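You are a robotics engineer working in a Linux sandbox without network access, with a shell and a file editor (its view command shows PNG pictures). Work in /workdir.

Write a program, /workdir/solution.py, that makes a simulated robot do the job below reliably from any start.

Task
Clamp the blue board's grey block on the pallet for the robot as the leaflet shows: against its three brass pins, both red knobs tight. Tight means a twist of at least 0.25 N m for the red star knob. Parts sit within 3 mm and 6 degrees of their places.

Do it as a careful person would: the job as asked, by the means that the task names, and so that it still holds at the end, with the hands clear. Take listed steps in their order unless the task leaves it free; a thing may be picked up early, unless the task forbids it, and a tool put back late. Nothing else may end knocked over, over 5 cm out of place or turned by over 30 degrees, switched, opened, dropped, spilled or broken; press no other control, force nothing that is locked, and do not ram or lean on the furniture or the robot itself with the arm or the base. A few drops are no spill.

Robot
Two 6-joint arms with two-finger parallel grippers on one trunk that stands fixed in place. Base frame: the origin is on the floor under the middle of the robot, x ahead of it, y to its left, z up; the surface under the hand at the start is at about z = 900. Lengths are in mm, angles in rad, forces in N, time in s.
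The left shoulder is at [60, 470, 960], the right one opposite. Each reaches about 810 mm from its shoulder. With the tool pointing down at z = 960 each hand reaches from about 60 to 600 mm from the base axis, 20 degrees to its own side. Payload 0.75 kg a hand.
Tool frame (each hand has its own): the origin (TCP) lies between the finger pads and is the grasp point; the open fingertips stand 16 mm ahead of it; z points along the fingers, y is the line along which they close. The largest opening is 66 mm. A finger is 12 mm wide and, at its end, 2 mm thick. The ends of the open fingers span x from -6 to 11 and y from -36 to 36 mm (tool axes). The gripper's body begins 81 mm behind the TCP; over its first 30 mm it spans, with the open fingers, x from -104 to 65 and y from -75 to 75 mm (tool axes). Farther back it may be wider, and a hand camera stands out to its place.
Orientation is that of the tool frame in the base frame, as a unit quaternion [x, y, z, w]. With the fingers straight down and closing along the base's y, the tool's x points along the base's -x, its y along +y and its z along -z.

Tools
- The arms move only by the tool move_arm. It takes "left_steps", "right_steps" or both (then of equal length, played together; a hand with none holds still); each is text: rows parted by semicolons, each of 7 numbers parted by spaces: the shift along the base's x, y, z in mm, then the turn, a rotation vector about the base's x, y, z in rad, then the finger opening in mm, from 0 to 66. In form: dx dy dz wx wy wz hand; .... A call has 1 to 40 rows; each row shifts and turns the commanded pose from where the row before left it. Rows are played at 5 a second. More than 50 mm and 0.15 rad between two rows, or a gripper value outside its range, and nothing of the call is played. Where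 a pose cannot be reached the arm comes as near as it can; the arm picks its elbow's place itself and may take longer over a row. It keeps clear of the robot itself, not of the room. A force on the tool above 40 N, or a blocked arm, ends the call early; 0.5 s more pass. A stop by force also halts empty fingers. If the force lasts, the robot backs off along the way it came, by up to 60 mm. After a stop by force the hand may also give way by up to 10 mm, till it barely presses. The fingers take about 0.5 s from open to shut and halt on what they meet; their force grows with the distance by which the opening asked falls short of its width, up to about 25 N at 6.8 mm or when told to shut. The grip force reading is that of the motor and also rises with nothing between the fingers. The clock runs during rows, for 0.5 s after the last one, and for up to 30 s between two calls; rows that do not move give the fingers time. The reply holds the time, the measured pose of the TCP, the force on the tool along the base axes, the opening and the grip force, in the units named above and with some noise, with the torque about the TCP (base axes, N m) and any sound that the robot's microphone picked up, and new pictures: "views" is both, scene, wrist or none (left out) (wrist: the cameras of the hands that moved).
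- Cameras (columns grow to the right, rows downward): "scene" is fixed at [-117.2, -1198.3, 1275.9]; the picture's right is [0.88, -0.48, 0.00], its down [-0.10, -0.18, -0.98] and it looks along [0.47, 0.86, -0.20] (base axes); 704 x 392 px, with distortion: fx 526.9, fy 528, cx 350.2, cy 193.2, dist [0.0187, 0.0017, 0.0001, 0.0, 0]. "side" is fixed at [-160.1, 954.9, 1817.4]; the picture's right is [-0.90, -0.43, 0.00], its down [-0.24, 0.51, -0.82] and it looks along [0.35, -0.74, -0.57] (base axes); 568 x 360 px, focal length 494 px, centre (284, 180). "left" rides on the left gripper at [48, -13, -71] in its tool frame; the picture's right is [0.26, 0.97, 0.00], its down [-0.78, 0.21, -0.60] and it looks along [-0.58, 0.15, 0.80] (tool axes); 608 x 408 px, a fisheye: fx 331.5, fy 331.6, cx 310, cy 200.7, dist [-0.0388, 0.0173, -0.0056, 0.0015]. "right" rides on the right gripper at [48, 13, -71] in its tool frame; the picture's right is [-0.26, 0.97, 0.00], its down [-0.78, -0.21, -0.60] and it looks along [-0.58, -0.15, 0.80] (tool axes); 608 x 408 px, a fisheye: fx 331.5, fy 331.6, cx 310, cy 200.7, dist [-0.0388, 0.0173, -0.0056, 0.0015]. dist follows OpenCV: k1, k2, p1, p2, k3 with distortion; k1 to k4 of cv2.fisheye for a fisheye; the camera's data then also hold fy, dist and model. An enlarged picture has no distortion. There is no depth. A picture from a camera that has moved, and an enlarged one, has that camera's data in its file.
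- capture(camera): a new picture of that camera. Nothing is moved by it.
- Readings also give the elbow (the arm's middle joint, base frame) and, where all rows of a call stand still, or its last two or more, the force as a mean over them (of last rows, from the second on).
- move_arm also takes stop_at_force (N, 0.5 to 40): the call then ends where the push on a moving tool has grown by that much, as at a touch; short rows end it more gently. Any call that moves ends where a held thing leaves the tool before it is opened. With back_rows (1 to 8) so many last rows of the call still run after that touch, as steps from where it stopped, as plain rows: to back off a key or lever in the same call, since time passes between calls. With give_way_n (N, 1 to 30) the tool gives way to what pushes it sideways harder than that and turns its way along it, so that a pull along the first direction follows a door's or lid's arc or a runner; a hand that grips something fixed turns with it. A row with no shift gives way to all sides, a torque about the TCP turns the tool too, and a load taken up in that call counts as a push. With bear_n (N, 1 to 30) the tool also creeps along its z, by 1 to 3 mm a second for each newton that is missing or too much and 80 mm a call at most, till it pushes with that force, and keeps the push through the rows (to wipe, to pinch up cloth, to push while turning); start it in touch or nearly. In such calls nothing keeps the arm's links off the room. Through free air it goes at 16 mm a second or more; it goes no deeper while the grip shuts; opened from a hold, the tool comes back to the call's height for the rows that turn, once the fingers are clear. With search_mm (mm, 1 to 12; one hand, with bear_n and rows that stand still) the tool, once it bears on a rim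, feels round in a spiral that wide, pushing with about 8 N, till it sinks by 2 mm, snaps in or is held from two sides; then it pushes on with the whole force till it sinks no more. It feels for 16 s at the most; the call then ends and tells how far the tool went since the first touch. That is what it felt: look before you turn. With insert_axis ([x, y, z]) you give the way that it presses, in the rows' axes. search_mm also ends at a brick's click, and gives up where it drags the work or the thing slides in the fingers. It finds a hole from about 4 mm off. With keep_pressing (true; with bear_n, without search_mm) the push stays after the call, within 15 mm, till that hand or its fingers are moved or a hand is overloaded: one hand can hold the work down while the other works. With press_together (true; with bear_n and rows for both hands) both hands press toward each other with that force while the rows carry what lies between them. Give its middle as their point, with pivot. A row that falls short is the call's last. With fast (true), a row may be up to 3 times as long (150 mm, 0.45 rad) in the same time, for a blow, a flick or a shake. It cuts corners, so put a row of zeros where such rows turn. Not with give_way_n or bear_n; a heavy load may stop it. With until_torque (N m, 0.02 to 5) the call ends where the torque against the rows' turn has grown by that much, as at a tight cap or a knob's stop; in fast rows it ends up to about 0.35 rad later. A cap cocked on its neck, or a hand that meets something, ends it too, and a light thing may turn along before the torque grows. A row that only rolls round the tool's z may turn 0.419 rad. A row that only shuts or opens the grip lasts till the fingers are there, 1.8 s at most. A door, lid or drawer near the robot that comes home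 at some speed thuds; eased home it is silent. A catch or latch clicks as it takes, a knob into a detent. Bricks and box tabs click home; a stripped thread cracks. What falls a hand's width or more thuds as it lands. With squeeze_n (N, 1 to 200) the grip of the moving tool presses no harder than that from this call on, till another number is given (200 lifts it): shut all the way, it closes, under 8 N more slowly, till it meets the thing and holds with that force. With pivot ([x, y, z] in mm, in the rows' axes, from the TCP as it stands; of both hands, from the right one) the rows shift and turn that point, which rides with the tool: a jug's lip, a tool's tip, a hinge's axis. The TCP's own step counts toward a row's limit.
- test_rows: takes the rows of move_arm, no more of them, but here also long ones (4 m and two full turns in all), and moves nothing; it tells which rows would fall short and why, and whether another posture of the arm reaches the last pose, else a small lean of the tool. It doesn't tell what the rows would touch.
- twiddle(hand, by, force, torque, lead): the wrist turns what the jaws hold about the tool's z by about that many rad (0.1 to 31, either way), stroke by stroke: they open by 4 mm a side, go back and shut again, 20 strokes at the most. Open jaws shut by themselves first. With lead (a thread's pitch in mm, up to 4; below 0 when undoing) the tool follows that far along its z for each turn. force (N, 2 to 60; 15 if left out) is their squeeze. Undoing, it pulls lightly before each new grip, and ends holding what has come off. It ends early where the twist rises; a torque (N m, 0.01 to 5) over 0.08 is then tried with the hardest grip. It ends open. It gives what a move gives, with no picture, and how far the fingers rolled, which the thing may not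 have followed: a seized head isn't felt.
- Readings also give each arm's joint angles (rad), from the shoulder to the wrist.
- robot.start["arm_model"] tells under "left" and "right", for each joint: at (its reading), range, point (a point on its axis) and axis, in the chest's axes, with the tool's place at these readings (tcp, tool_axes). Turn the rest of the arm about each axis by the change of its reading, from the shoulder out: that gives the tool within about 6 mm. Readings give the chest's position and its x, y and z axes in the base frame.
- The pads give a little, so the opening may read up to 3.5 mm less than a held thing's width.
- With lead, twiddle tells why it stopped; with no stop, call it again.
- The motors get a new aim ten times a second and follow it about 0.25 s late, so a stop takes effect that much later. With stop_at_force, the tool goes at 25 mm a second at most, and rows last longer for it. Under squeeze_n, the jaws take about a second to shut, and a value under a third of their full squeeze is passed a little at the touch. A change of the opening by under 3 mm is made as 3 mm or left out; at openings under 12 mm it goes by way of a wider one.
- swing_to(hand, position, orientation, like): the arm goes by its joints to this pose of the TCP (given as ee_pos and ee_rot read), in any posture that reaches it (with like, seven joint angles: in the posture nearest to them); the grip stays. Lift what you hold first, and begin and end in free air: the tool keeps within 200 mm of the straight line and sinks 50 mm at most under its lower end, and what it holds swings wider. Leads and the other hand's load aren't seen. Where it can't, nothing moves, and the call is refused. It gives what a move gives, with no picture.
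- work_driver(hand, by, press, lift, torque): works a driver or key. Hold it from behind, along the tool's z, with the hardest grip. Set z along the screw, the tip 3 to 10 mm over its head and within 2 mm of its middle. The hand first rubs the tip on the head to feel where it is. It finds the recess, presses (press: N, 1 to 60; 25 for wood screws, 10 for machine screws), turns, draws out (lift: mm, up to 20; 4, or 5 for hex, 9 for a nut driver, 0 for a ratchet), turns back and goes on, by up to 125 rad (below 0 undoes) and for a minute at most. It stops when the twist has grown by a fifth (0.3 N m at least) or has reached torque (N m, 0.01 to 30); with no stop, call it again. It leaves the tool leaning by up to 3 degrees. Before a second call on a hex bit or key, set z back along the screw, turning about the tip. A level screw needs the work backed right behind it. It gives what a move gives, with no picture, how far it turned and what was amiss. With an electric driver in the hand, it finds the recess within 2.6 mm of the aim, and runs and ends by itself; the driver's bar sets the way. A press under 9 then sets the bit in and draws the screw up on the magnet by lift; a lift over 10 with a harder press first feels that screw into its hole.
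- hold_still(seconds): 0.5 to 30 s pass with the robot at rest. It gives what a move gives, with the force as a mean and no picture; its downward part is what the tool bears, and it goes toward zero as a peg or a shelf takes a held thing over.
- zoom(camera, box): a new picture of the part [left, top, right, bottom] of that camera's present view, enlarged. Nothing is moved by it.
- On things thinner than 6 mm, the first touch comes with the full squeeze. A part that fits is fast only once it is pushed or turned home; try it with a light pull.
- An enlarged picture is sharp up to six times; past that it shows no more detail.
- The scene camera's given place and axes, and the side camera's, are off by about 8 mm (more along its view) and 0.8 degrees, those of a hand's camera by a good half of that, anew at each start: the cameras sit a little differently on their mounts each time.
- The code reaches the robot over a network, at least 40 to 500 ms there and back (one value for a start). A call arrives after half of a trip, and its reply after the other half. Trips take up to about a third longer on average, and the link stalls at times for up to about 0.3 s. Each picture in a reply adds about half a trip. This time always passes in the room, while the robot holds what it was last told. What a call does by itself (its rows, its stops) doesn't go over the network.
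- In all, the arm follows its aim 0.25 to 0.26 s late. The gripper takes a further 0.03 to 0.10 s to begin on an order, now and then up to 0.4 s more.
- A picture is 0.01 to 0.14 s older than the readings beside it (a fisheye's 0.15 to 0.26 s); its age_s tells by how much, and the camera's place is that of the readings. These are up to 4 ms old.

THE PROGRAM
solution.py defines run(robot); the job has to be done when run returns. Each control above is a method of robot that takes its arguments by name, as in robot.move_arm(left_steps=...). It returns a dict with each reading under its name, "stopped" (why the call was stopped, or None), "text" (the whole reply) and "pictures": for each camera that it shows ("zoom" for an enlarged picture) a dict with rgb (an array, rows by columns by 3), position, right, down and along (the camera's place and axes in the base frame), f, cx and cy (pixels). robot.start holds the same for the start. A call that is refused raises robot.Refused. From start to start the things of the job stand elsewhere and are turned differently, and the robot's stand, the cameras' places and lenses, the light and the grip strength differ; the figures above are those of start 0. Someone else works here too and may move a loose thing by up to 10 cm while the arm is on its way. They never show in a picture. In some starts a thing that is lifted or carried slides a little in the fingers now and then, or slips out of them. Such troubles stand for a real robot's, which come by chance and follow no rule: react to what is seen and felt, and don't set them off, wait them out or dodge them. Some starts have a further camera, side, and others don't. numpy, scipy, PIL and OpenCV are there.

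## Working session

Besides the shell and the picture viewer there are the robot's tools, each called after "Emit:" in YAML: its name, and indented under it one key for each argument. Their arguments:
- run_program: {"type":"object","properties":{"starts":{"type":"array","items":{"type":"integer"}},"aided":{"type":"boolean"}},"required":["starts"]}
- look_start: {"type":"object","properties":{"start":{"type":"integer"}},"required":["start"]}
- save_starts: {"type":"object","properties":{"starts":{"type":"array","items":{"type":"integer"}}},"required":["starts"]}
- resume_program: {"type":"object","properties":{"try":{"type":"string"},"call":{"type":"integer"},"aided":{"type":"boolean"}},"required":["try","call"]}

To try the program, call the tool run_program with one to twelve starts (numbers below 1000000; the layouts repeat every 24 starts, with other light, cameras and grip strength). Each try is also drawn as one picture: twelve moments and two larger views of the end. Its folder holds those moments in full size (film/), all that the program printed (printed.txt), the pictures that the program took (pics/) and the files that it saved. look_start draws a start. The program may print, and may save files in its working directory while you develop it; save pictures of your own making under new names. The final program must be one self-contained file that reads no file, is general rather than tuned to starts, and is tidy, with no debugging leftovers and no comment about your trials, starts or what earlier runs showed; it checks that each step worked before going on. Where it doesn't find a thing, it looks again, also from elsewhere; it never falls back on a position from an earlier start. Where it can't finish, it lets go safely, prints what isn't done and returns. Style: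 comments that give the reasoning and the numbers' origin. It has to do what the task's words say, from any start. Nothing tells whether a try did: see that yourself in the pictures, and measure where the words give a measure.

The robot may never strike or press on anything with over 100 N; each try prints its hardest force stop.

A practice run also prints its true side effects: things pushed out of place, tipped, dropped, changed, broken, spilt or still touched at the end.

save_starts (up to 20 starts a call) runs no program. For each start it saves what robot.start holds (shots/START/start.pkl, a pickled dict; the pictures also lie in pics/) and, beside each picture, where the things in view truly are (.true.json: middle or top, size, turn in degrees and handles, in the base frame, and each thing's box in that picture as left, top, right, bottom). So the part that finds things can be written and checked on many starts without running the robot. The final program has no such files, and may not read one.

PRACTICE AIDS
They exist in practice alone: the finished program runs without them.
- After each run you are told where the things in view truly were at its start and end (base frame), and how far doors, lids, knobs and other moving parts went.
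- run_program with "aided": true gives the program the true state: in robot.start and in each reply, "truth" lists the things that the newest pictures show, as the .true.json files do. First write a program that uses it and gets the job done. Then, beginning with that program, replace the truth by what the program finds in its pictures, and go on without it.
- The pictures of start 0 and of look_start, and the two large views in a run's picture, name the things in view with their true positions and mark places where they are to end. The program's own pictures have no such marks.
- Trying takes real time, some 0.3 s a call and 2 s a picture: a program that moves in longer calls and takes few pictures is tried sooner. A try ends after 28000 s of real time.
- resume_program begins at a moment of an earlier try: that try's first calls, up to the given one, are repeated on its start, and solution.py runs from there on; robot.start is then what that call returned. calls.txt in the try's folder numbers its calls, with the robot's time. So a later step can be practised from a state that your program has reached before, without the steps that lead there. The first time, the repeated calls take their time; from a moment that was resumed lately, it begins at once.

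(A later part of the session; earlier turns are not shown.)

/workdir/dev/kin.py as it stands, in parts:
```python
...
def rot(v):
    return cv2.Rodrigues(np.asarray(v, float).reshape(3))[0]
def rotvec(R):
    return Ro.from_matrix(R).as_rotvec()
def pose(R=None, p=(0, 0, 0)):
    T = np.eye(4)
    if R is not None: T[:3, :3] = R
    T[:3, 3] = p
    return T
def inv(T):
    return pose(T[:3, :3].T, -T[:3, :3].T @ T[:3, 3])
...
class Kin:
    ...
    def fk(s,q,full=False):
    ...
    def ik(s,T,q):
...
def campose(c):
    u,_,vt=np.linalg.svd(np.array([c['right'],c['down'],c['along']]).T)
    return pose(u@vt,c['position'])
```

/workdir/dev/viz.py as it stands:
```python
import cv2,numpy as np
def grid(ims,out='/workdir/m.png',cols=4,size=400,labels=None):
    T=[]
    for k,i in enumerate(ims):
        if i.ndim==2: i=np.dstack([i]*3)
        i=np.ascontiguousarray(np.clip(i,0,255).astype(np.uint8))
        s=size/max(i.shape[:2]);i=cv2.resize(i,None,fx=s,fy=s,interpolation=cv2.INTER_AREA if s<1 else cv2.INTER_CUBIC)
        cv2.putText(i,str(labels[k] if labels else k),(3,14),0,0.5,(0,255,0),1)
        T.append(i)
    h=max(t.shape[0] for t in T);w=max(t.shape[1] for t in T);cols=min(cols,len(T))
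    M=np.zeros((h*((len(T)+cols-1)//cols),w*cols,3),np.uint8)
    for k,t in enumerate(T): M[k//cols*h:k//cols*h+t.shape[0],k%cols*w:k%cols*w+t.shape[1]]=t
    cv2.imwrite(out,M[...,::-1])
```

View /workdir/m.png

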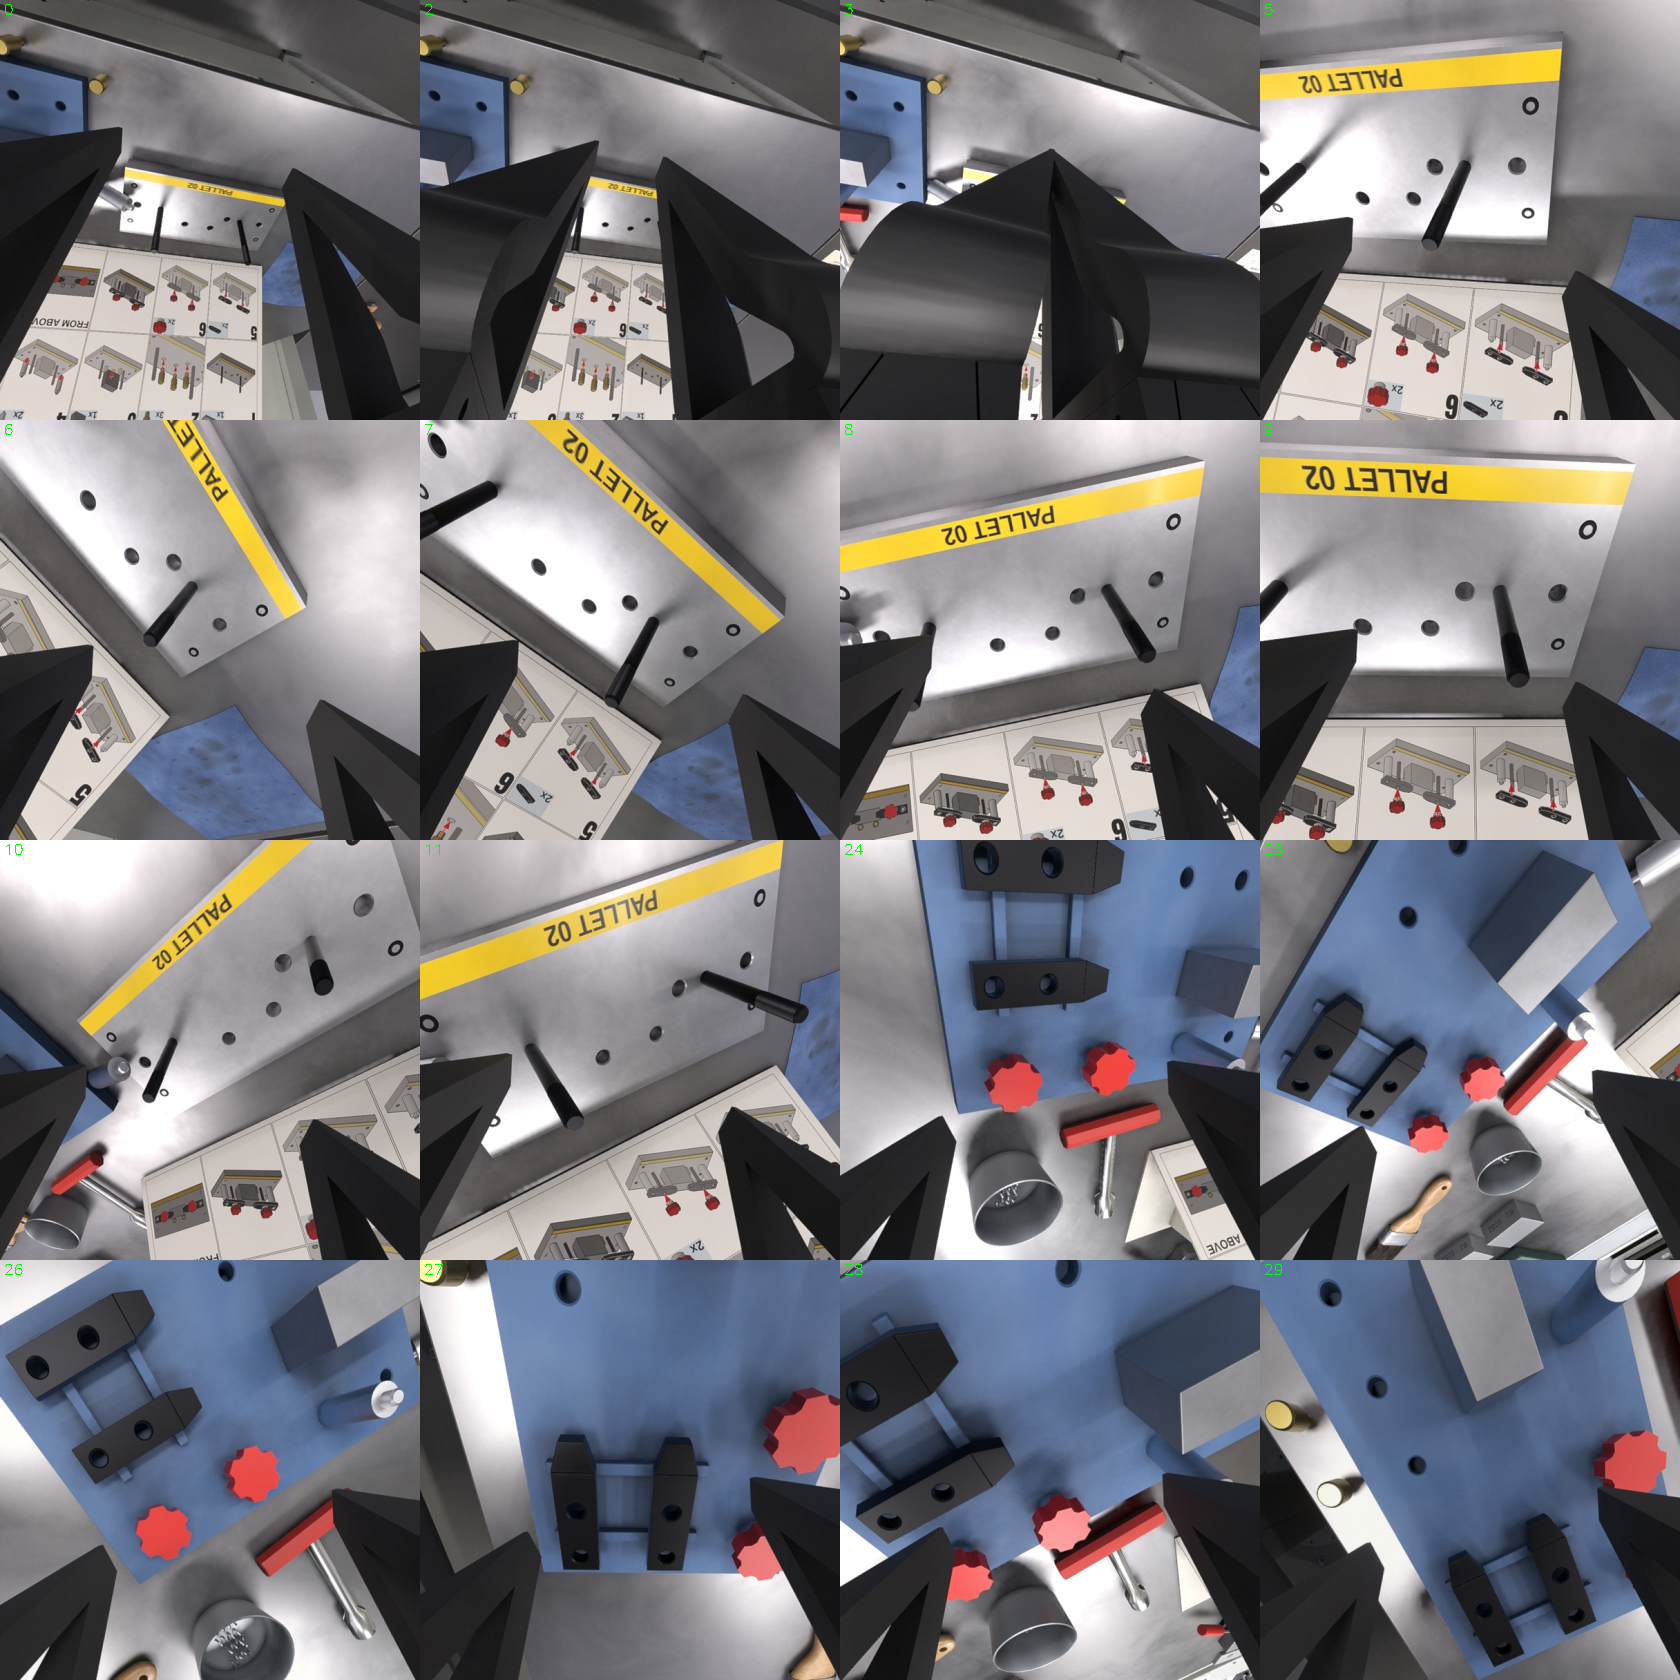

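```bash
cd /workdir; cat >> dev/viz.py <<'E'
def rectify(rgb,K,T,c,z,half=(100,150),s=3):
    """rows: +x downward, cols: +y to the right"""
    X,Y=np.meshgrid(np.arange(-half[0],half[0],1/s),np.arange(-half[1],half[1],1/s),indexing='ij')
    P=np.stack([X+c[0],Y+c[1],X*0+z],-1);V=(P-T[:3,3])@T[:3,:3]
    u=K[1]+K[0]*V[...,0]/V[...,2];v=K[2]+K[0]*V[...,1]/V[...,2]
    u[V[...,2]<1]=-10
    return cv2.remap(rgb,u.astype('f'),v.astype('f'),cv2.INTER_LINEAR)
E
cat > a1.py <<'E'
import sys,json;sys.path.insert(0,'dev')
from kin import *;from viz import *
st,L=pickle.load(open('runs/005_start7/log.pkl','rb'))
ims=[]
for i in [8,10]:
    c=L[i]['pic'];ims.append(rectify(c['rgb'],(c['f'],c['cx'],c['cy']),campose(c),(510,270),920,(100,150),2.5))
for i,z in [(24,939),(26,950)]:
    c=L[i]['pic'];ims.append(rectify(c['rgb'],(c['f'],c['cx'],c['cy']),campose(c),(440,-80),z,(100,150),2.5))
grid(ims,cols=2,size=750)
E
python3 a1.py
```

```text
(no output)
```

View /workdir/m.png

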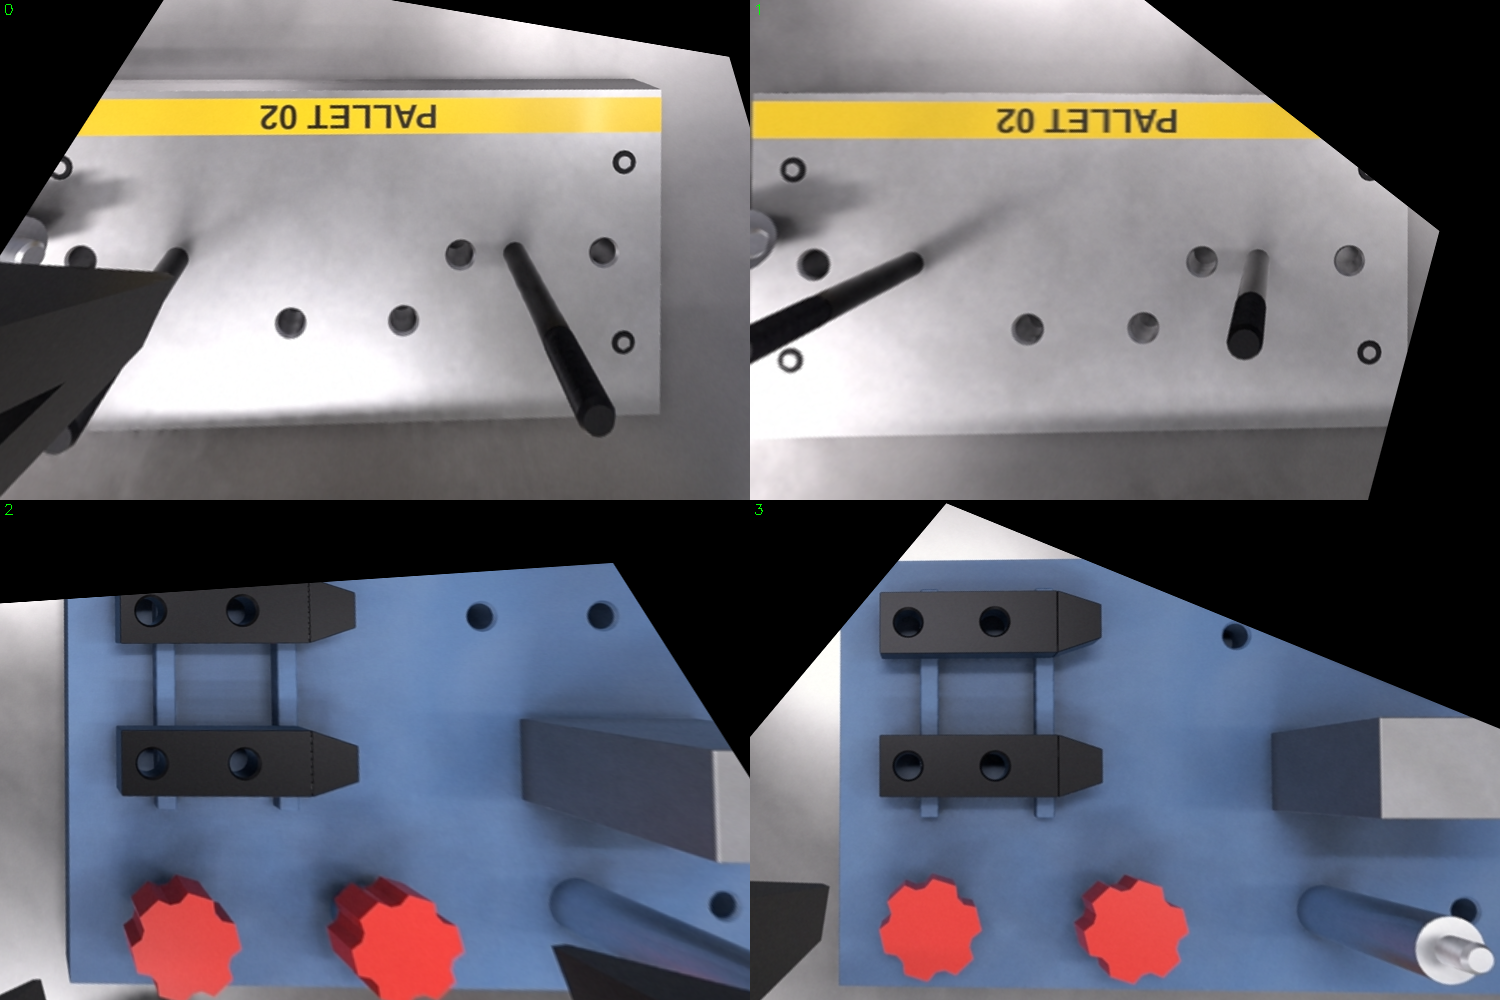

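```bash
cd /workdir; cat > dev/fit0.py <<'E'
from kin import *
from viz import *
YEL=np.array([.5,.5,-1]);DARK=-np.ones(3)/3;BLUE=np.array([-1.,0,1]);RED=np.array([1,-.5,-.5]);ANY=np.zeros(3)
class View:
    def __init__(s,c):
        s.rgb=c['rgb'];s.f=c['f'];s.c=np.array([c['cx'],c['cy']]);s.read=campose(c);s.T=s.read.copy()
        s.img=cv2.GaussianBlur(s.rgb.astype('f'),(0,0),0.8);s.mask=np.zeros(s.rgb.shape[:2],np.uint8)
    def px(s,P,T=None):
        T=s.T if T is None else T
        V=(P-T[:3,3])@T[:3,:3]
        return s.c+s.f*V[...,:2]/np.maximum(V[...,2:],1)
def seg(a,b,out,w,step=4,n=None):
    a=np.array(a,float);b=np.array(b,float);n=n or max(2,int(np.linalg.norm(b-a)/step));t=(np.arange(n)+.5)/n
    return np.hstack([a+t[:,None]*(b-a),np.tile(np.r_[(b-a)/np.linalg.norm(b-a),out,w],(n,1))])
def circ(c,r,w,n=16):
    a=np.arange(n)*2*np.pi/n;o=np.c_[np.cos(a),np.sin(a),0*a]
    return np.hstack([c+r*o,np.c_[-o[:,1],o[:,0],0*a],o,np.tile(w,(n,1))])
def sides(c,r,z0,z1,eye,w,n=10):
    d=eye[:2]-c;D=np.linalg.norm(d);a0=np.arctan2(d[1],d[0]);da=np.arccos(min(1,r/D));E=[]
    for a in(a0-da,a0+da):
        o=np.array([np.cos(a),np.sin(a)]);E.append(seg([*(c+r*o),z0],[*(c+r*o),z1],[*o,0],w,n=n))
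    return np.vstack(E)
def normals(v,E,T):
    u=v.px(E[:,:3],T);t=v.px(E[:,:3]+.1*E[:,3:6],T)-u;o=v.px(E[:,:3]+.1*E[:,6:9],T)-u
    n=np.c_[-t[:,1],t[:,0]];n/=np.linalg.norm(n,axis=1)[:,None]+1e-12;n*=np.where((n*o).sum(1)<0,-1,1)[:,None]
    return u,n
def profile(v,u,n,w,R):
    k=np.arange(-R-1,R+2);p=(u[:,None]+n[:,None]*k[None,:,None]).astype('f')
    I=cv2.remap(v.img,p[...,0],p[...,1],cv2.INTER_LINEAR,borderMode=cv2.BORDER_REPLICATE)
    bad=cv2.remap(v.mask,p[...,0],p[...,1],cv2.INTER_NEAREST,borderValue=1)[:,1:-1]>0
    d=I[:,:-2]-I[:,2:]
    g=np.where(w.any(1)[:,None],(d*w[:,None]).sum(2),np.linalg.norm(d,axis=2)/1.7)
    g[bad]=0
    return np.maximum(g,0)
def match(v,E,T,R):
    u,n=normals(v,E,T);g=profile(v,u,n,E[:,9:],R+1)
    k=np.arange(-R,R+1);pk=(g[:,1:-1]>=g[:,:-2])&(g[:,1:-1]>g[:,2:])
    s=np.sqrt(g[:,1:-1])*pk*np.exp(-(k/R)**2*.7);j=s.argmax(1);i=np.arange(len(u))
    a,b,c=g[i,j],g[i,j+1],g[i,j+2];off=k[j]+np.clip(.5*(a-c)/np.minimum(a-2*b+c,-1e-6),-.5,.5)
    w=np.clip((b-4)/12,0,1)*(s.max(1)>0)
    return u+n*off[:,None],n,w
def shift_search(v,E,T,R):
    gx=cv2.Sobel(cv2.GaussianBlur(v.img,(0,0),2),cv2.CV_32F,1,0)/4;gy=cv2.Sobel(cv2.GaussianBlur(v.img,(0,0),2),cv2.CV_32F,0,1)/4
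    u,n=normals(v,E,T);best=(-1,);H,W=gx.shape[:2];w=E[:,9:]
    ok=(u>-R).all(1)&(u<W+R).all(1);u=u[ok];n=n[ok];w=w[ok]
    for dx in range(-R,R+1,3):
        for dy in range(-R,R+1,3):
            p=np.round(u+[dx,dy]).astype(int);ok=(p>=0).all(1)&(p<[W,H]).all(1);p=p[ok]
            d=-(gx[p[:,1],p[:,0]]*n[ok,:1]+gy[p[:,1],p[:,0]]*n[ok,1:]);g=np.maximum((d*w[ok]).sum(1),0)
            best=max(best,((g/(g+10)).sum(),dx,dy))
    m=np.clip(u,0,W).mean(0);a=np.r_[(m-v.c)/v.f,1];b=np.r_[(m+best[1:]-v.c)/v.f,1]
    return T@pose(rot(np.cross(b,a)/np.linalg.norm(a)/np.linalg.norm(b)))
def nudge(T,x): return pose(rot(x[3:6])@T[:3,:3],T[:3,3]+x[:3])
def fitcam(v,model,T0,Rs=(16,12,8,6,4,3,2),sig=(10,10,10,.06,.06,.06)):
    x=np.zeros(6);h=np.array([.01]*3+[1e-4]*3);W0=np.diag(1/np.array(sig)**2)
    for R in Rs:
        T=nudge(T0,x);E=model(T[:3,3]);m,n,w=match(v,E,T,R)
        res=lambda x:((v.px(E[:,:3],nudge(T0,x))-m)*n).sum(1)
        for it in range(5):
            r=res(x);J=np.array([(res(x+d)-r)/d.sum() for d in np.diag(h)]).T
            ww=w/(1+(r/(R/4))**2)**2;H=J.T@(J*ww[:,None]);x=x-np.linalg.solve(H+W0,J.T@(ww*r)+W0@x)
    return nudge(T0,x),dict(m=m,n=n,w=w,r=r,H=H,E=E)
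def draw(v,E,T,good=None):
    im=v.rgb.copy()
    for i,p in enumerate(v.px(E[:,:3],T)):
        if np.abs(p).max()<2000: cv2.circle(im,tuple(np.round(p*4).astype(int).tolist()),5,(0,255,0) if good is None or good[i] else (255,0,255),-1,shift=2)
    return im
E
cat > a2.py <<'E'
import sys,json;sys.path.insert(0,'dev')
from fit0 import *
from scipy.optimize import least_squares
np.set_printoptions(linewidth=220,suppress=True,precision=2)
D0=dict(s0=-62,s1=-48,hx=25,hy=22,hy2=-22,sx=0,sy=44,st=66,st2=-66,stx=0,ph=101,ph2=-101,phx=0,rx=35,rx2=-35,ry=110,rr=4.6,hr=6,sr=4,sz=89,sr2=4.5)
def pallet(eye,D=D0):
    d=type('o',(),D)
    E=[seg([d.s0,-125,0],[d.s0,125,0],[-1,0,0],YEL,n=40),seg([d.s1,-125,0],[d.s1,125,0],[1,0,0],YEL,n=40),seg([65,-125,0],[65,125,0],[1,0,0],-DARK,n=30),seg([-65,-125,0],[-65,125,0],[-1,0,0],-DARK,n=30)]
    for s in(-1,1):
        E+=[seg([d.s0+1,125*s,0],[d.s1-1,125*s,0],[0,s,0],YEL,n=8)]
        E+=[circ([x,s*d.ry,0],d.rr,DARK) for x in(d.rx,d.rx2)]
    E+=[circ([x,y,0],d.hr,DARK,20) for x,y in[(d.hx,d.hy),(d.hx,d.hy2),(d.sx,d.sy),(d.phx,d.ph),(d.phx,d.ph2)]]
    for y in(d.st,d.st2):
        E+=[sides(np.array([d.stx,y]),d.sr,10,55,eye,DARK),sides(np.array([d.stx,y]),d.sr2,68,85,eye,DARK,5),circ([d.stx,y,d.sz],d.sr2,DARK)]
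    return np.vstack(E)
if __name__=='__main__':
  out=[];ims=[]
  for s,P in((6,(460,320)),(7,(510,270)),(4,(460,220))):
    st,L=pickle.load(open(f'runs/005_start{s}/log.pkl','rb'))
    for l in L[5:19]:
        v=View(l['pic']);O=pose(None,(*P,920));T0=inv(O)@v.T
        T1=shift_search(v,pallet(T0[:3,3]),T0,51);T,f=fitcam(v,pallet,T1)
        good=(f['w']>.3)&(np.abs(f['r'])<1)
        print(s,good.sum(),T[:3,3]-T0[:3,3],np.degrees(rotvec(T[:3,:3]@T0[:3,:3].T)),f['r'][good].std().round(2))
        out.append([s,l,v,T,f,O])
  keys=list(D0);D=dict(D0)
  for rep in range(4):
    A=np.zeros((len(keys),)*2);b=np.zeros(len(keys))
    for o in out:
        s,l,v,T,f,O=o;T,f=fitcam(v,lambda e:pallet(e,D),T,(5,4,3) if rep<2 else (3,2));o[3:5]=T,f
        res=lambda T,D:((v.px(pallet(T[:3,3],D)[:,:3],T)-f['m'])*f['n']).sum(1)
        r=res(T,D);Jc=np.array([(res(nudge(T,d),D)-r)/d.sum() for d in np.diag([.01]*3+[1e-4]*3)]).T
        Jd=np.array([(res(T,{**D,k:D[k]+.01})-r)/.01 for k in keys]).T
        w=f['w']/(1+(r/(1.5 if rep<2 else .7))**2)**2;sw=np.sqrt(w)[:,None];Jc=Jc*sw;Jd=Jd*sw;r=r*sw[:,0]
        Jd=Jd-Jc@np.linalg.lstsq(Jc,Jd,rcond=None)[0];A+=Jd.T@Jd;b+=Jd.T@r
    dx=-np.linalg.solve(A+np.eye(len(keys)),b)
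    D={k:D[k]+dx[i] for i,k in enumerate(keys)};print({k:round(float(x),2) for k,x in D.items()})
  pickle.dump([dict(s=s,h='left',q=l['q'],last=l['last'],read=v.read,T=O@T,H=f['H'],n=((f['w']>.3)&(np.abs(f['r'])<1)).sum()) for s,l,v,T,f,O in out],open('pnp.pkl','wb'))
  grid([draw(o[2],o[4]['E'],o[3],(o[4]['w']>.3)&(np.abs(o[4]['r'])<1)) for o in out[::8]],cols=3,size=500)
E
python3 a2.py
```

```text
6 222 [-0.25 -3.67  2.3 ] [ 1.39  1.12 -0.  ] 0.39
6 212 [ 0.4  -4.34  1.84] [ 1.38  0.48 -0.04] 0.38
6 272 [ 1.48 -3.49  1.04] [1.04 0.76 0.3 ] 0.42
6 238 [ 1.43 -1.88 -0.19] [0.58 0.69 0.16] 0.39
6 217 [-3.18 -2.77 -2.4 ] [ 0.97  0.22 -0.02] 0.33
6 244 [ 0.7  -3.04  0.2 ] [0.77 0.39 0.41] 0.35
6 232 [-0.61 -3.25  0.48] [1.18 0.89 0.05] 0.36
6 216 [ 0.78 -1.   -0.52] [ 0.62  0.67 -0.27] 0.38
6 237 [-1.16 -3.49 -0.55] [1.24 0.22 0.19] 0.41
6 167 [ 1.62 -2.34  0.12] [ 0.61  0.79 -0.07] 0.38
6 177 [ 2.88 -2.2   1.08] [ 0.77  1.12 -0.04] 0.4
6 181 [ 0.52 -3.99 -0.45] [0.78 0.57 0.35] 0.4
6 193 [-0.5  -4.07  0.54] [1.38 0.6  0.06] 0.32
6 239 [-0.14 -3.19  1.46] [ 1.44  0.86 -0.24] 0.49
7 203 [ 4.67 -4.36 -0.01] [ 3.3   2.77 -0.27] 0.41
7 189 [ 1.16 -3.99 -7.31] [2.55 0.91 0.06] 0.36
7 218 [ 0.49 -3.34 -7.73] [ 2.69  0.73 -0.18] 0.41
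7 230 [ 0.48 -2.19 -4.68] [2.99 0.12 0.44] 0.37
7 184 [ 0.2  -2.11 -5.22] [2.92 0.64 0.04] 0.35
7 267 [ 0.6  -1.5  -5.06] [2.79 0.68 0.29] 0.42
7 218 [-1.62 -1.16 -3.61] [ 2.49 -0.67  0.98] 0.34
7 199 [-0.1  -3.22 -5.52] [2.78 0.59 0.4 ] 0.34
7 285 [-0.2  -4.21 -6.64] [2.74 0.92 0.04] 0.36
7 153 [ 1.68  0.58 -5.98] [ 2.54  0.   -0.27] 0.42
7 240 [-0.63 -0.66 -5.62] [ 2.56 -0.42  0.82] 0.36
7 234 [ 1.2  -1.88 -5.14] [2.88 0.04 0.52] 0.41
7 214 [-1.72 -1.56 -9.83] [ 2.41 -0.08 -0.07] 0.38
7 244 [ 1.65 -0.92 -3.54] [ 2.84  1.08 -0.24] 0.42
4 194 [ 1.99 -2.67 -7.67] [ 0.04 -1.61  0.72] 0.38
4 195 [ -3.89  -5.48 -11.68] [ 0.   -2.07  1.02] 0.41
4 203 [ 1.99 -0.12 -7.29] [-0.38 -1.53  0.56] 0.4
4 190 [-3.56 -0.32 -6.69] [-1.11 -1.79 -0.61] 0.35
4 241 [-0.34  0.13 -9.34] [-1.07 -1.98 -0.04] 0.39
4 167 [-5.69  1.12 -9.57] [-0.45 -2.35  0.72] 0.42
4 168 [ -0.53   0.63 -11.14] [-0.5  -1.58  0.72] 0.42
4 182 [-0.47 -3.55 -9.7 ] [-0.47 -2.09  0.35] 0.37
4 165 [ 4.92 -2.24 -6.36] [-0.19 -0.61  0.92] 0.42
4 232 [-1.03 -5.66 -9.57] [-0.42 -1.89  0.88] 0.41
4 155 [ -1.19   0.66 -11.14] [-0.37 -1.77  0.48] 0.39
4 197 [-1.89 -7.01 -7.54] [-1.1  -1.81 -0.34] 0.39
4 190 [ -0.12  -2.54 -10.02] [-0.02 -1.86  1.07] 0.44
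4 141 [-6.48  6.66 -6.07] [ 2.55 -2.77 -0.28] 0.33
{'s0': -61.9, 's1': -47.98, 'hx': 25.32, 'hy': 21.93, 'hy2': -21.98, 'sx': 0.03, 'sy': 44.21, 'st': 66.03, 'st2': -66.01, 'stx': 0.08, 'ph': 101.51, 'ph2': -101.61, 'phx': 0.03, 'rx': 35.88, 'rx2': -35.86, 'ry': 109.91, 'rr': 4.6, 'hr': 5.99, 'sr': 4.41, 'sz': 88.61, 'sr2': 4.68}
{'s0': -61.89, 's1': -47.97, 'hx': 25.37, 'hy': 21.96, 'hy2': -21.97, 'sx': 0.02, 'sy': 44.3, 'st': 65.96, 'st2': -65.99, 'stx': 0.02, 'ph': 101.78, 'ph2': -101.86, 'phx': 0.0, 'rx': 35.98, 'rx2': -35.95, 'ry': 109.91, 'rr': 4.7, 'hr': 6.02, 'sr': 4.56, 'sz': 88.28, 'sr2': 4.81}
{'s0': -61.89, 's1': -47.98, 'hx': 25.37, 'hy': 21.99, 'hy2': -21.96, 'sx': 0.01, 'sy': 44.34, 'st': 65.95, 'st2': -65.98, 'stx': -0.01, 'ph': 101.86, 'ph2': -101.9, 'phx': -0.0, 'rx': 35.98, 'rx2': -35.96, 'ry': 109.92, 'rr': 4.72, 'hr': 6.03, 'sr': 4.59, 'sz': 88.12, 'sr2': 4.84}
{'s0': -61.89, 's1': -47.98, 'hx': 25.37, 'hy': 22.0, 'hy2': -21.95, 'sx': 0.0, 'sy': 44.36, 'st': 65.94, 'st2': -65.97, 'stx': -0.02, 'ph': 101.89, 'ph2': -101.92, 'phx': -0.01, 'rx': 35.98, 'rx2': -35.97, 'ry': 109.93, 'rr': 4.72, 'hr': 6.03, 'sr': 4.61, 'sz': 87.87, 'sr2': 4.86}
```

View /workdir/m.png

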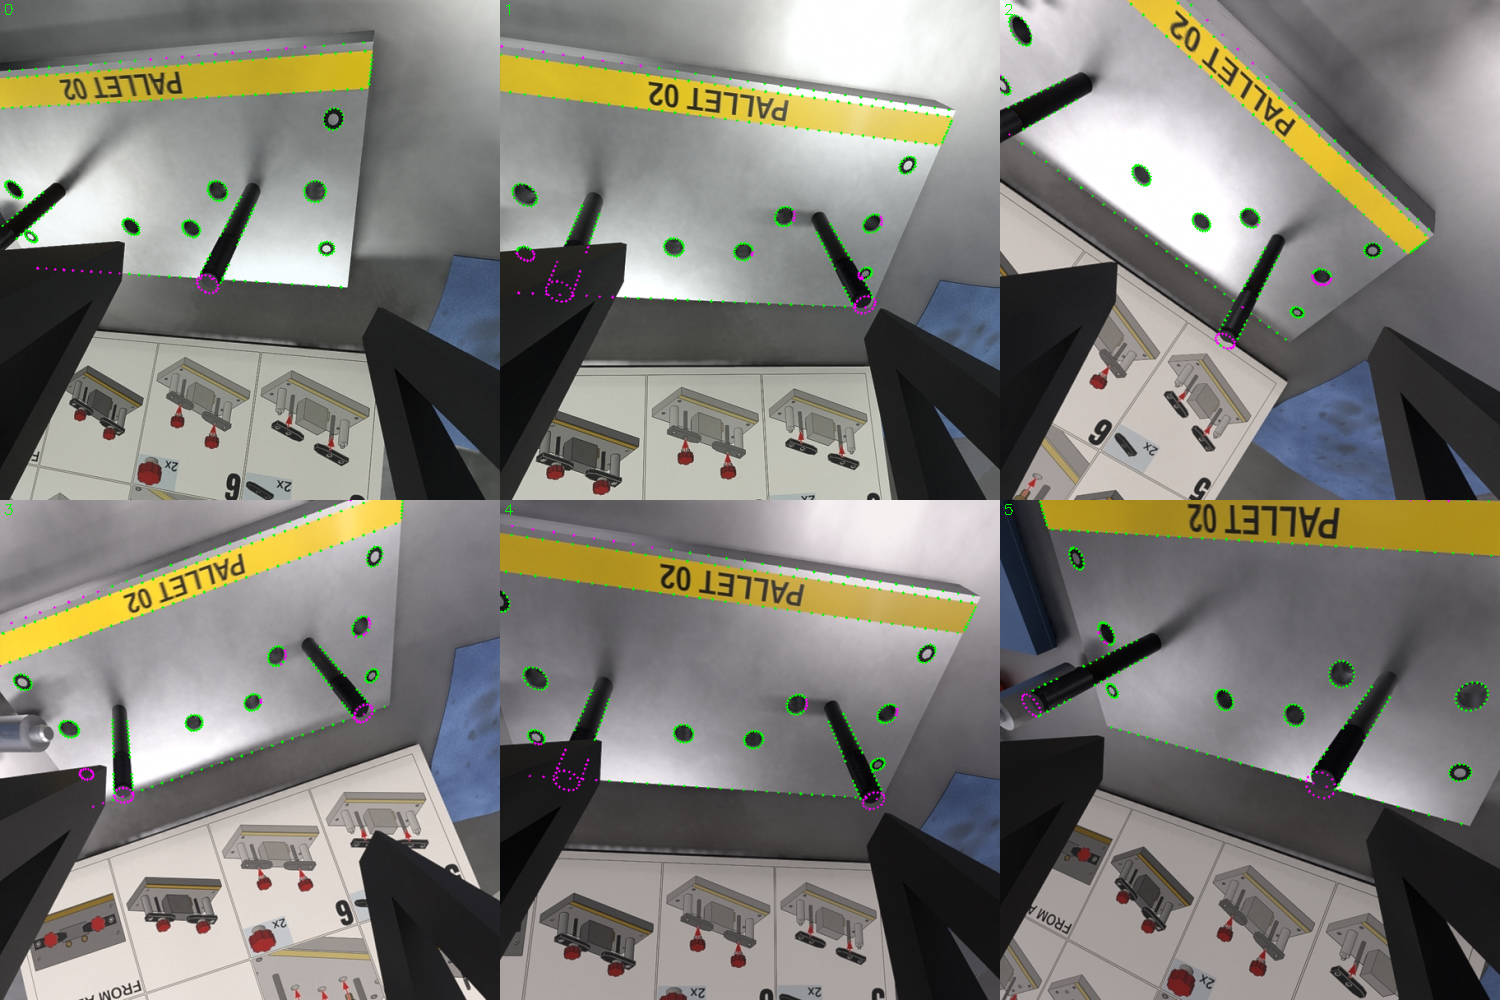

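```bash
cd /workdir; cat > a3.py <<'E'
import sys,json;sys.path.insert(0,'dev')
from fit0 import *
from scipy.optimize import least_squares
np.set_printoptions(linewidth=220,suppress=True,precision=1)
D=pickle.load(open('pnp.pkl','rb'))[:-1]
def grav(k,q):
    T,J,P,A,L=k.fk(q,True)
    C=[(1,0.8,(P[1]+P[2])/2),(2,0.32,P[2]*.7+P[4]*.3),(3,0.41,P[2]*.2+P[4]*.8),(4,0.12,P[4]+T[:3,2]*45),(5,0.6,P[4]+T[:3,2]*110-T[:3,0]*10)]
    return np.array([sum(np.cross(c-P[j],[0,0,-9.81e-3*m])@A[j] for i,m,c in C if i>=j) for j in range(6)])
for s in (6,7,4):
    st=pickle.load(open(f'shots/{s}/start.pkl','rb'));k=Kin(st,'left');S=[d for d in D if d['s']==s]
    Xs=[inv(k.fk(d['q']))@d['read'] for d in S]
    X0=pose(Ro.from_matrix([x[:3,:3] for x in Xs]).mean().as_matrix(),np.mean([x[:3,3] for x in Xs],0));print(X0[:3,3],np.std([x[:3,3] for x in Xs],0), np.std([k.fk(d['q'])[:3,3]-d['last']['left_ee_pos'] for d in S],0))
    for d in S: d['qq']=k.ik(d['read']@inv(X0),d['q'])[0]
    def dq(x):
        X=X0@pose(rot(x[3:]/200),x[:3])
        return np.array([k.ik(d['T']@inv(X),d['qq'])[0]-d['qq'] for d in S])*1000
    def res(x):
        e=dq(x);return np.r_[(e-e.mean(0)).ravel()/2,x[:3]/3,x[3:]/1.5]
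    x=least_squares(res,np.zeros(6),diff_step=None,x_scale=1,jac=lambda x:np.array([(res(x+d)-res(x))/.1 for d in np.eye(6)*.1]).T,max_nfev=5).x
    print(s,'mount',x[:3],np.degrees(x[3:]/200).round(2).tolist());e=dq(x);print('mean',e.mean(0),'sd',e.std(0))
    for i,d in enumerate(S): print(e[i]-e.mean(0),(grav(k,d['q'])*[1,1,1,10,10,100])[1:],np.sign(d['q']-S[i-1]['q']).astype(int),d['q'])
E
python3 a3.py
```

```text
[ 47.5 -11.8 -70.4] [0.6 0.6 0.3] [0.2 0.3 0.3]
6 mount [-2.5  2.3 -3. ] [0.25, 0.4, 0.35]
mean [  5.9   1.9   8.5 -10.1  -1.8   5.9] sd [2.  1.4 2.6 2.  1.8 2.2]
[ 0.8  0.6 -0.3 -0.4 -1.2 -1.2] [ 3.9  3.6 -2.1  1.8  1.1] [-1 -1  1 -1 -1  1] [-0.  -0.1  1.7  0.3  1.4 -0.4]
[-1.3 -1.2  1.1  0.8 -1.3 -0.2] [ 6.7  3.1 -1.9 -1.1  2. ] [ 1  1 -1 -1  1 -1] [ 0.1  0.5  0.8  0.3  2.1 -0.5]
[-1.6 -0.4  1.   0.9 -0.1  0.1] [ 5.8  3.3  1.6  0.8 -0.6] [ 1 -1  1 -1 -1  1] [ 0.6  0.3  1.  -0.2  1.9  0.7]
[ 1.9 -0.5  1.  -1.6  0.4  1.5] [ 6.   3.2  0.4 -0.1 -0.1] [-1  1 -1  1  1  1] [0.4 0.3 0.9 0.  1.9 1.6]
[ 1.8 -1.7  1.9 -1.5 -1.2  0.1] [ 3.6  3.5 -1.4  2.1  1.6] [-1 -1  1  1 -1 -1] [ 0.  -0.2  1.6  0.2  1.5  0.3]
[-0.9  1.9 -4.4  1.6  3.4  1. ] [ 7.2  3.   2.  -1.  -1.7] [ 1  1 -1 -1  1  1] [ 0.7  0.7  0.6 -0.3  2.1  1. ]
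[ 2.4  0.2  1.3 -3.  -2.6  2.6] [ 2.8  3.7 -0.2  3.3  1.8] [-1 -1  1  1 -1 -1] [ 0.3 -0.4  1.9  0.1  1.1  0.6]
[ 1.  -1.   0.6 -1.4 -1.4 -1.2] [ 5.7  3.4 -1.6  0.4  0.6] [-1  1 -1  1  1  1] [0.2 0.2 1.3 0.3 1.6 1.3]
[-0.3  1.5 -1.9 -0.2  0.8  1.2] [ 4.8  3.5  1.3  1.  -0.8] [ 1 -1  1 -1 -1 -1] [ 0.5  0.1  1.4 -0.2  1.6  0.3]
[ 1.5  0.4 -2.  -0.8  1.1  0.8] [ 6.1  3.3 -0.4 -0.4 -0.2] [-1  1 -1  1  1  1] [0.2 0.3 1.1 0.1 1.8 1.3]
[-5.5  1.8 -3.7  5.7  2.7 -4.8] [ 6.2  3.3 -0.5 -0.3  0.3] [-1  1 -1 -1  1 -1] [0.2 0.4 1.  0.1 1.9 0.4]
[ 1.3 -3.2  6.7  0.2 -1.8  3.5] [ 6.2  3.   1.6 -0.2 -0.5] [ 1  1 -1 -1  1  1] [ 0.4  0.4  0.7 -0.2  2.1  1.3]
[-0.2  1.8 -1.3 -0.3 -1.   0.4] [ 4.6  3.5  0.2  1.6 -0.1] [-1 -1  1  1 -1 -1] [ 0.3  0.   1.6 -0.   1.4  0.1]
[-0.8 -0.   0.  -0.2  2.4 -3.8] [ 5.9  3.3 -3.1  0.4  2. ] [-1  1 -1  1  1 -1] [ 0.   0.3  1.1  0.4  1.8 -0.6]
[ 49.3 -12.5 -70.7] [0.2 0.6 0.3] [0.3 0.3 0.3]
7 mount [ 0.9 -0.7 -1.5] [0.13, 0.14, 0.09]
mean [ 15.1  18.5  -5.4 -39.8  10.8  11.6] sd [2.8 1.8 2.7 0.8 2.4 2. ]
[ 4.6 -0.7  1.  -0.8 -1.7  1.5] [ 4.8  3.6 -1.8  2.2  1.1] [-1 -1  1  1 -1  1] [ 0.1  0.   1.5  0.2  1.4 -0.3]
[ 3.2  1.1  2.  -0.4 -2.4  3. ] [4.2 3.6 0.5 2.5 1.5] [ 1 -1  1 -1  1  1] [ 0.3 -0.1  1.5  0.   1.4  1. ]
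[ 2.1  2.3  2.1 -1.3 -4.9  2.5] [3.9 3.7 0.3 3.3 1.8] [ 1 -1  1  1 -1 -1] [ 0.4 -0.2  1.7  0.   1.1  0.7]
[-1.9 -0.1 -0.8  0.1  1.3 -0.2] [ 5.7  3.5  0.9  1.4 -0.7] [ 1  1 -1 -1  1 -1] [ 0.5  0.2  1.2 -0.1  1.6  0.1]
[ 0.3  0.4 -0.9 -0.6  0.9  1.5] [ 5.8  3.5  0.4  1.6 -0.1] [-1  1  1  1 -1  1] [ 0.4  0.2  1.3 -0.   1.5  0.2]
[ 0.9 -3.6  3.7 -0.8 -0.9 -3.3] [ 6.   3.3 -1.8  1.3  0.7] [-1  1 -1  1  1 -1] [ 0.3  0.3  0.9  0.2  1.8 -0.6]
[-5.7  0.6 -6.7  2.   6.6 -2. ] [ 7.2  3.2  2.6 -0.  -2.3] [ 1  1 -1 -1  1  1] [ 0.7  0.6  0.7 -0.4  1.9  0.1]
[ 0.9 -2.2  2.9  0.4 -0.   2.4] [ 5.4  3.4  1.   1.3 -0.2] [-1 -1  1  1 -1  1] [ 0.4  0.2  1.2 -0.1  1.6  0.5]
[ 2.6 -1.6 -0.5 -0.1  1.2 -1.5] [ 5.8  3.4 -1.5  1.6  1.8] [-1  1 -1  1  1  1] [0.3 0.3 1.  0.3 1.7 0.5]
[-1.9  2.4 -2.8  0.5 -0.7 -3.9] [ 5.5  3.6 -1.7  2.4 -1. ] [ 1 -1  1 -1 -1 -1] [ 0.4  0.2  1.4  0.2  1.3 -1.1]
[-3.2 -1.9  2.8  0.8 -0.2  0.5] [ 5.6  3.4  1.7  1.8 -1.4] [ 1  1 -1 -1  1  1] [ 0.6  0.2  1.1 -0.3  1.7  0. ]
[-3.3  0.1  0.6  0.1  0.1 -0. ] [ 5.6  3.6  1.4  2.2 -0.7] [ 1 -1  1  1 -1  1] [ 0.6  0.2  1.2 -0.2  1.5  0.2]
[-0.3  1.8 -1.9  0.3  0.6 -0.6] [5.3 3.6 0.2 2.7 1.6] [-1 -1  1  1 -1  1] [0.5 0.1 1.3 0.  1.3 0.8]
[ 1.6  1.5 -1.4 -0.1  0.1  0.2] [ 5.   3.6 -1.3  2.   0.1] [-1 -1  1  1  1 -1] [ 0.3  0.1  1.5  0.1  1.4 -0.5]
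[ 47.2 -12.9 -70.2] [0.5 0.8 0.4] [0.2 0.2 0.3]
4 mount [ 2.3 -7.6 11.5] [0.23, 0.12, -0.1]
mean [  9.1 -22.4  14.  -10.8 -28.1  12. ] sd [9.7 4.2 6.9 2.8 6.7 7.4]
[-2.9 -3.2 -3.6 -0.6  4.3  0.4] [ 4.2  3.6 -1.4  2.4  1.1] [ 1 -1  1 -1  1 -1] [ 0.3 -0.1  1.6  0.2  1.3 -0.1]
[ -3.3  -2.5  13.9   0.6 -14.6  -4.7] [ 7.2  3.1 -2.  -0.6  2. ] [ 1  1 -1  1  1 -1] [ 0.3  0.6  0.6  0.3  2.1 -0.3]
[-5.7  0.  -7.6 -0.4  6.7 -3.7] [ 3.9  3.6 -0.6  2.4  1.6] [ 1 -1  1 -1 -1  1] [ 0.4 -0.1  1.6  0.1  1.4  0.6]
[13.8 -3.1 -0.8 -4.3 11.7  6.3] [4.5 3.4 3.3 0.7 1.7] [ 1  1  1 -1  1  1] [ 0.9 -0.   1.6 -0.4  1.4  2. ]
[  6.6   7.4 -10.6  -0.7   3.2   3.3] [ 5.7  3.4  1.5  0.8 -0.7] [-1  1 -1  1  1 -1] [ 0.7  0.2  1.2 -0.2  1.7  0.5]
[-8.6 -3.9 14.  -1.1 -8.6 -9.6] [ 6.6  3.3 -0.5 -0.3 -0.2] [-1  1 -1  1  1  1] [0.4 0.5 0.9 0.2 1.8 1.5]
[-11.1   6.2  -1.2   7.8  -4.2  -9.2] [ 6.7  3.2 -0.6 -0.2  0.3] [-1  1 -1 -1  1 -1] [0.4 0.5 0.8 0.1 2.  0.6]
[ 5.3 -0.6 -1.5  0.2  0.1  5.3] [ 5.3  3.5 -0.4  1.6 -0. ] [ 1 -1  1 -1 -1 -1] [ 0.5  0.1  1.4  0.   1.5 -0.2]
[-6.5 -1.2 -1.2  0.4  0.9 -2.8] [ 5.1  3.6 -2.   2.1  1.9] [-1 -1 -1  1 -1  1] [0.3 0.1 1.4 0.3 1.4 0.1]
[ 1.7  0.9 -2.2  1.3 -2.3  3.8] [ 5.5  3.3 -1.6  1.6  0.7] [ 1  1 -1 -1  1 -1] [ 0.4  0.2  1.1  0.2  1.7 -0.4]
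[-3.2  8.  -4.3  0.6 -4.8 -4.1] [ 7.   3.1  0.3 -0.9 -0.7] [-1  1 -1 -1  1  1] [0.4 0.6 0.6 0.  2.1 0.7]
[23.6 -2.8  2.  -4.   6.8 19.3] [ 4.7  3.6  1.5  2.  -2.2] [ 1 -1  1 -1 -1 -1] [ 0.8  0.   1.6 -0.3  1.3 -0.8]
[-9.7 -5.1  3.1  0.2  0.7 -4.2] [ 4.8  3.6 -2.9  1.9  2.5] [-1  1 -1  1 -1  1] [ 0.3  0.   1.6  0.5  1.3 -0.1]
```

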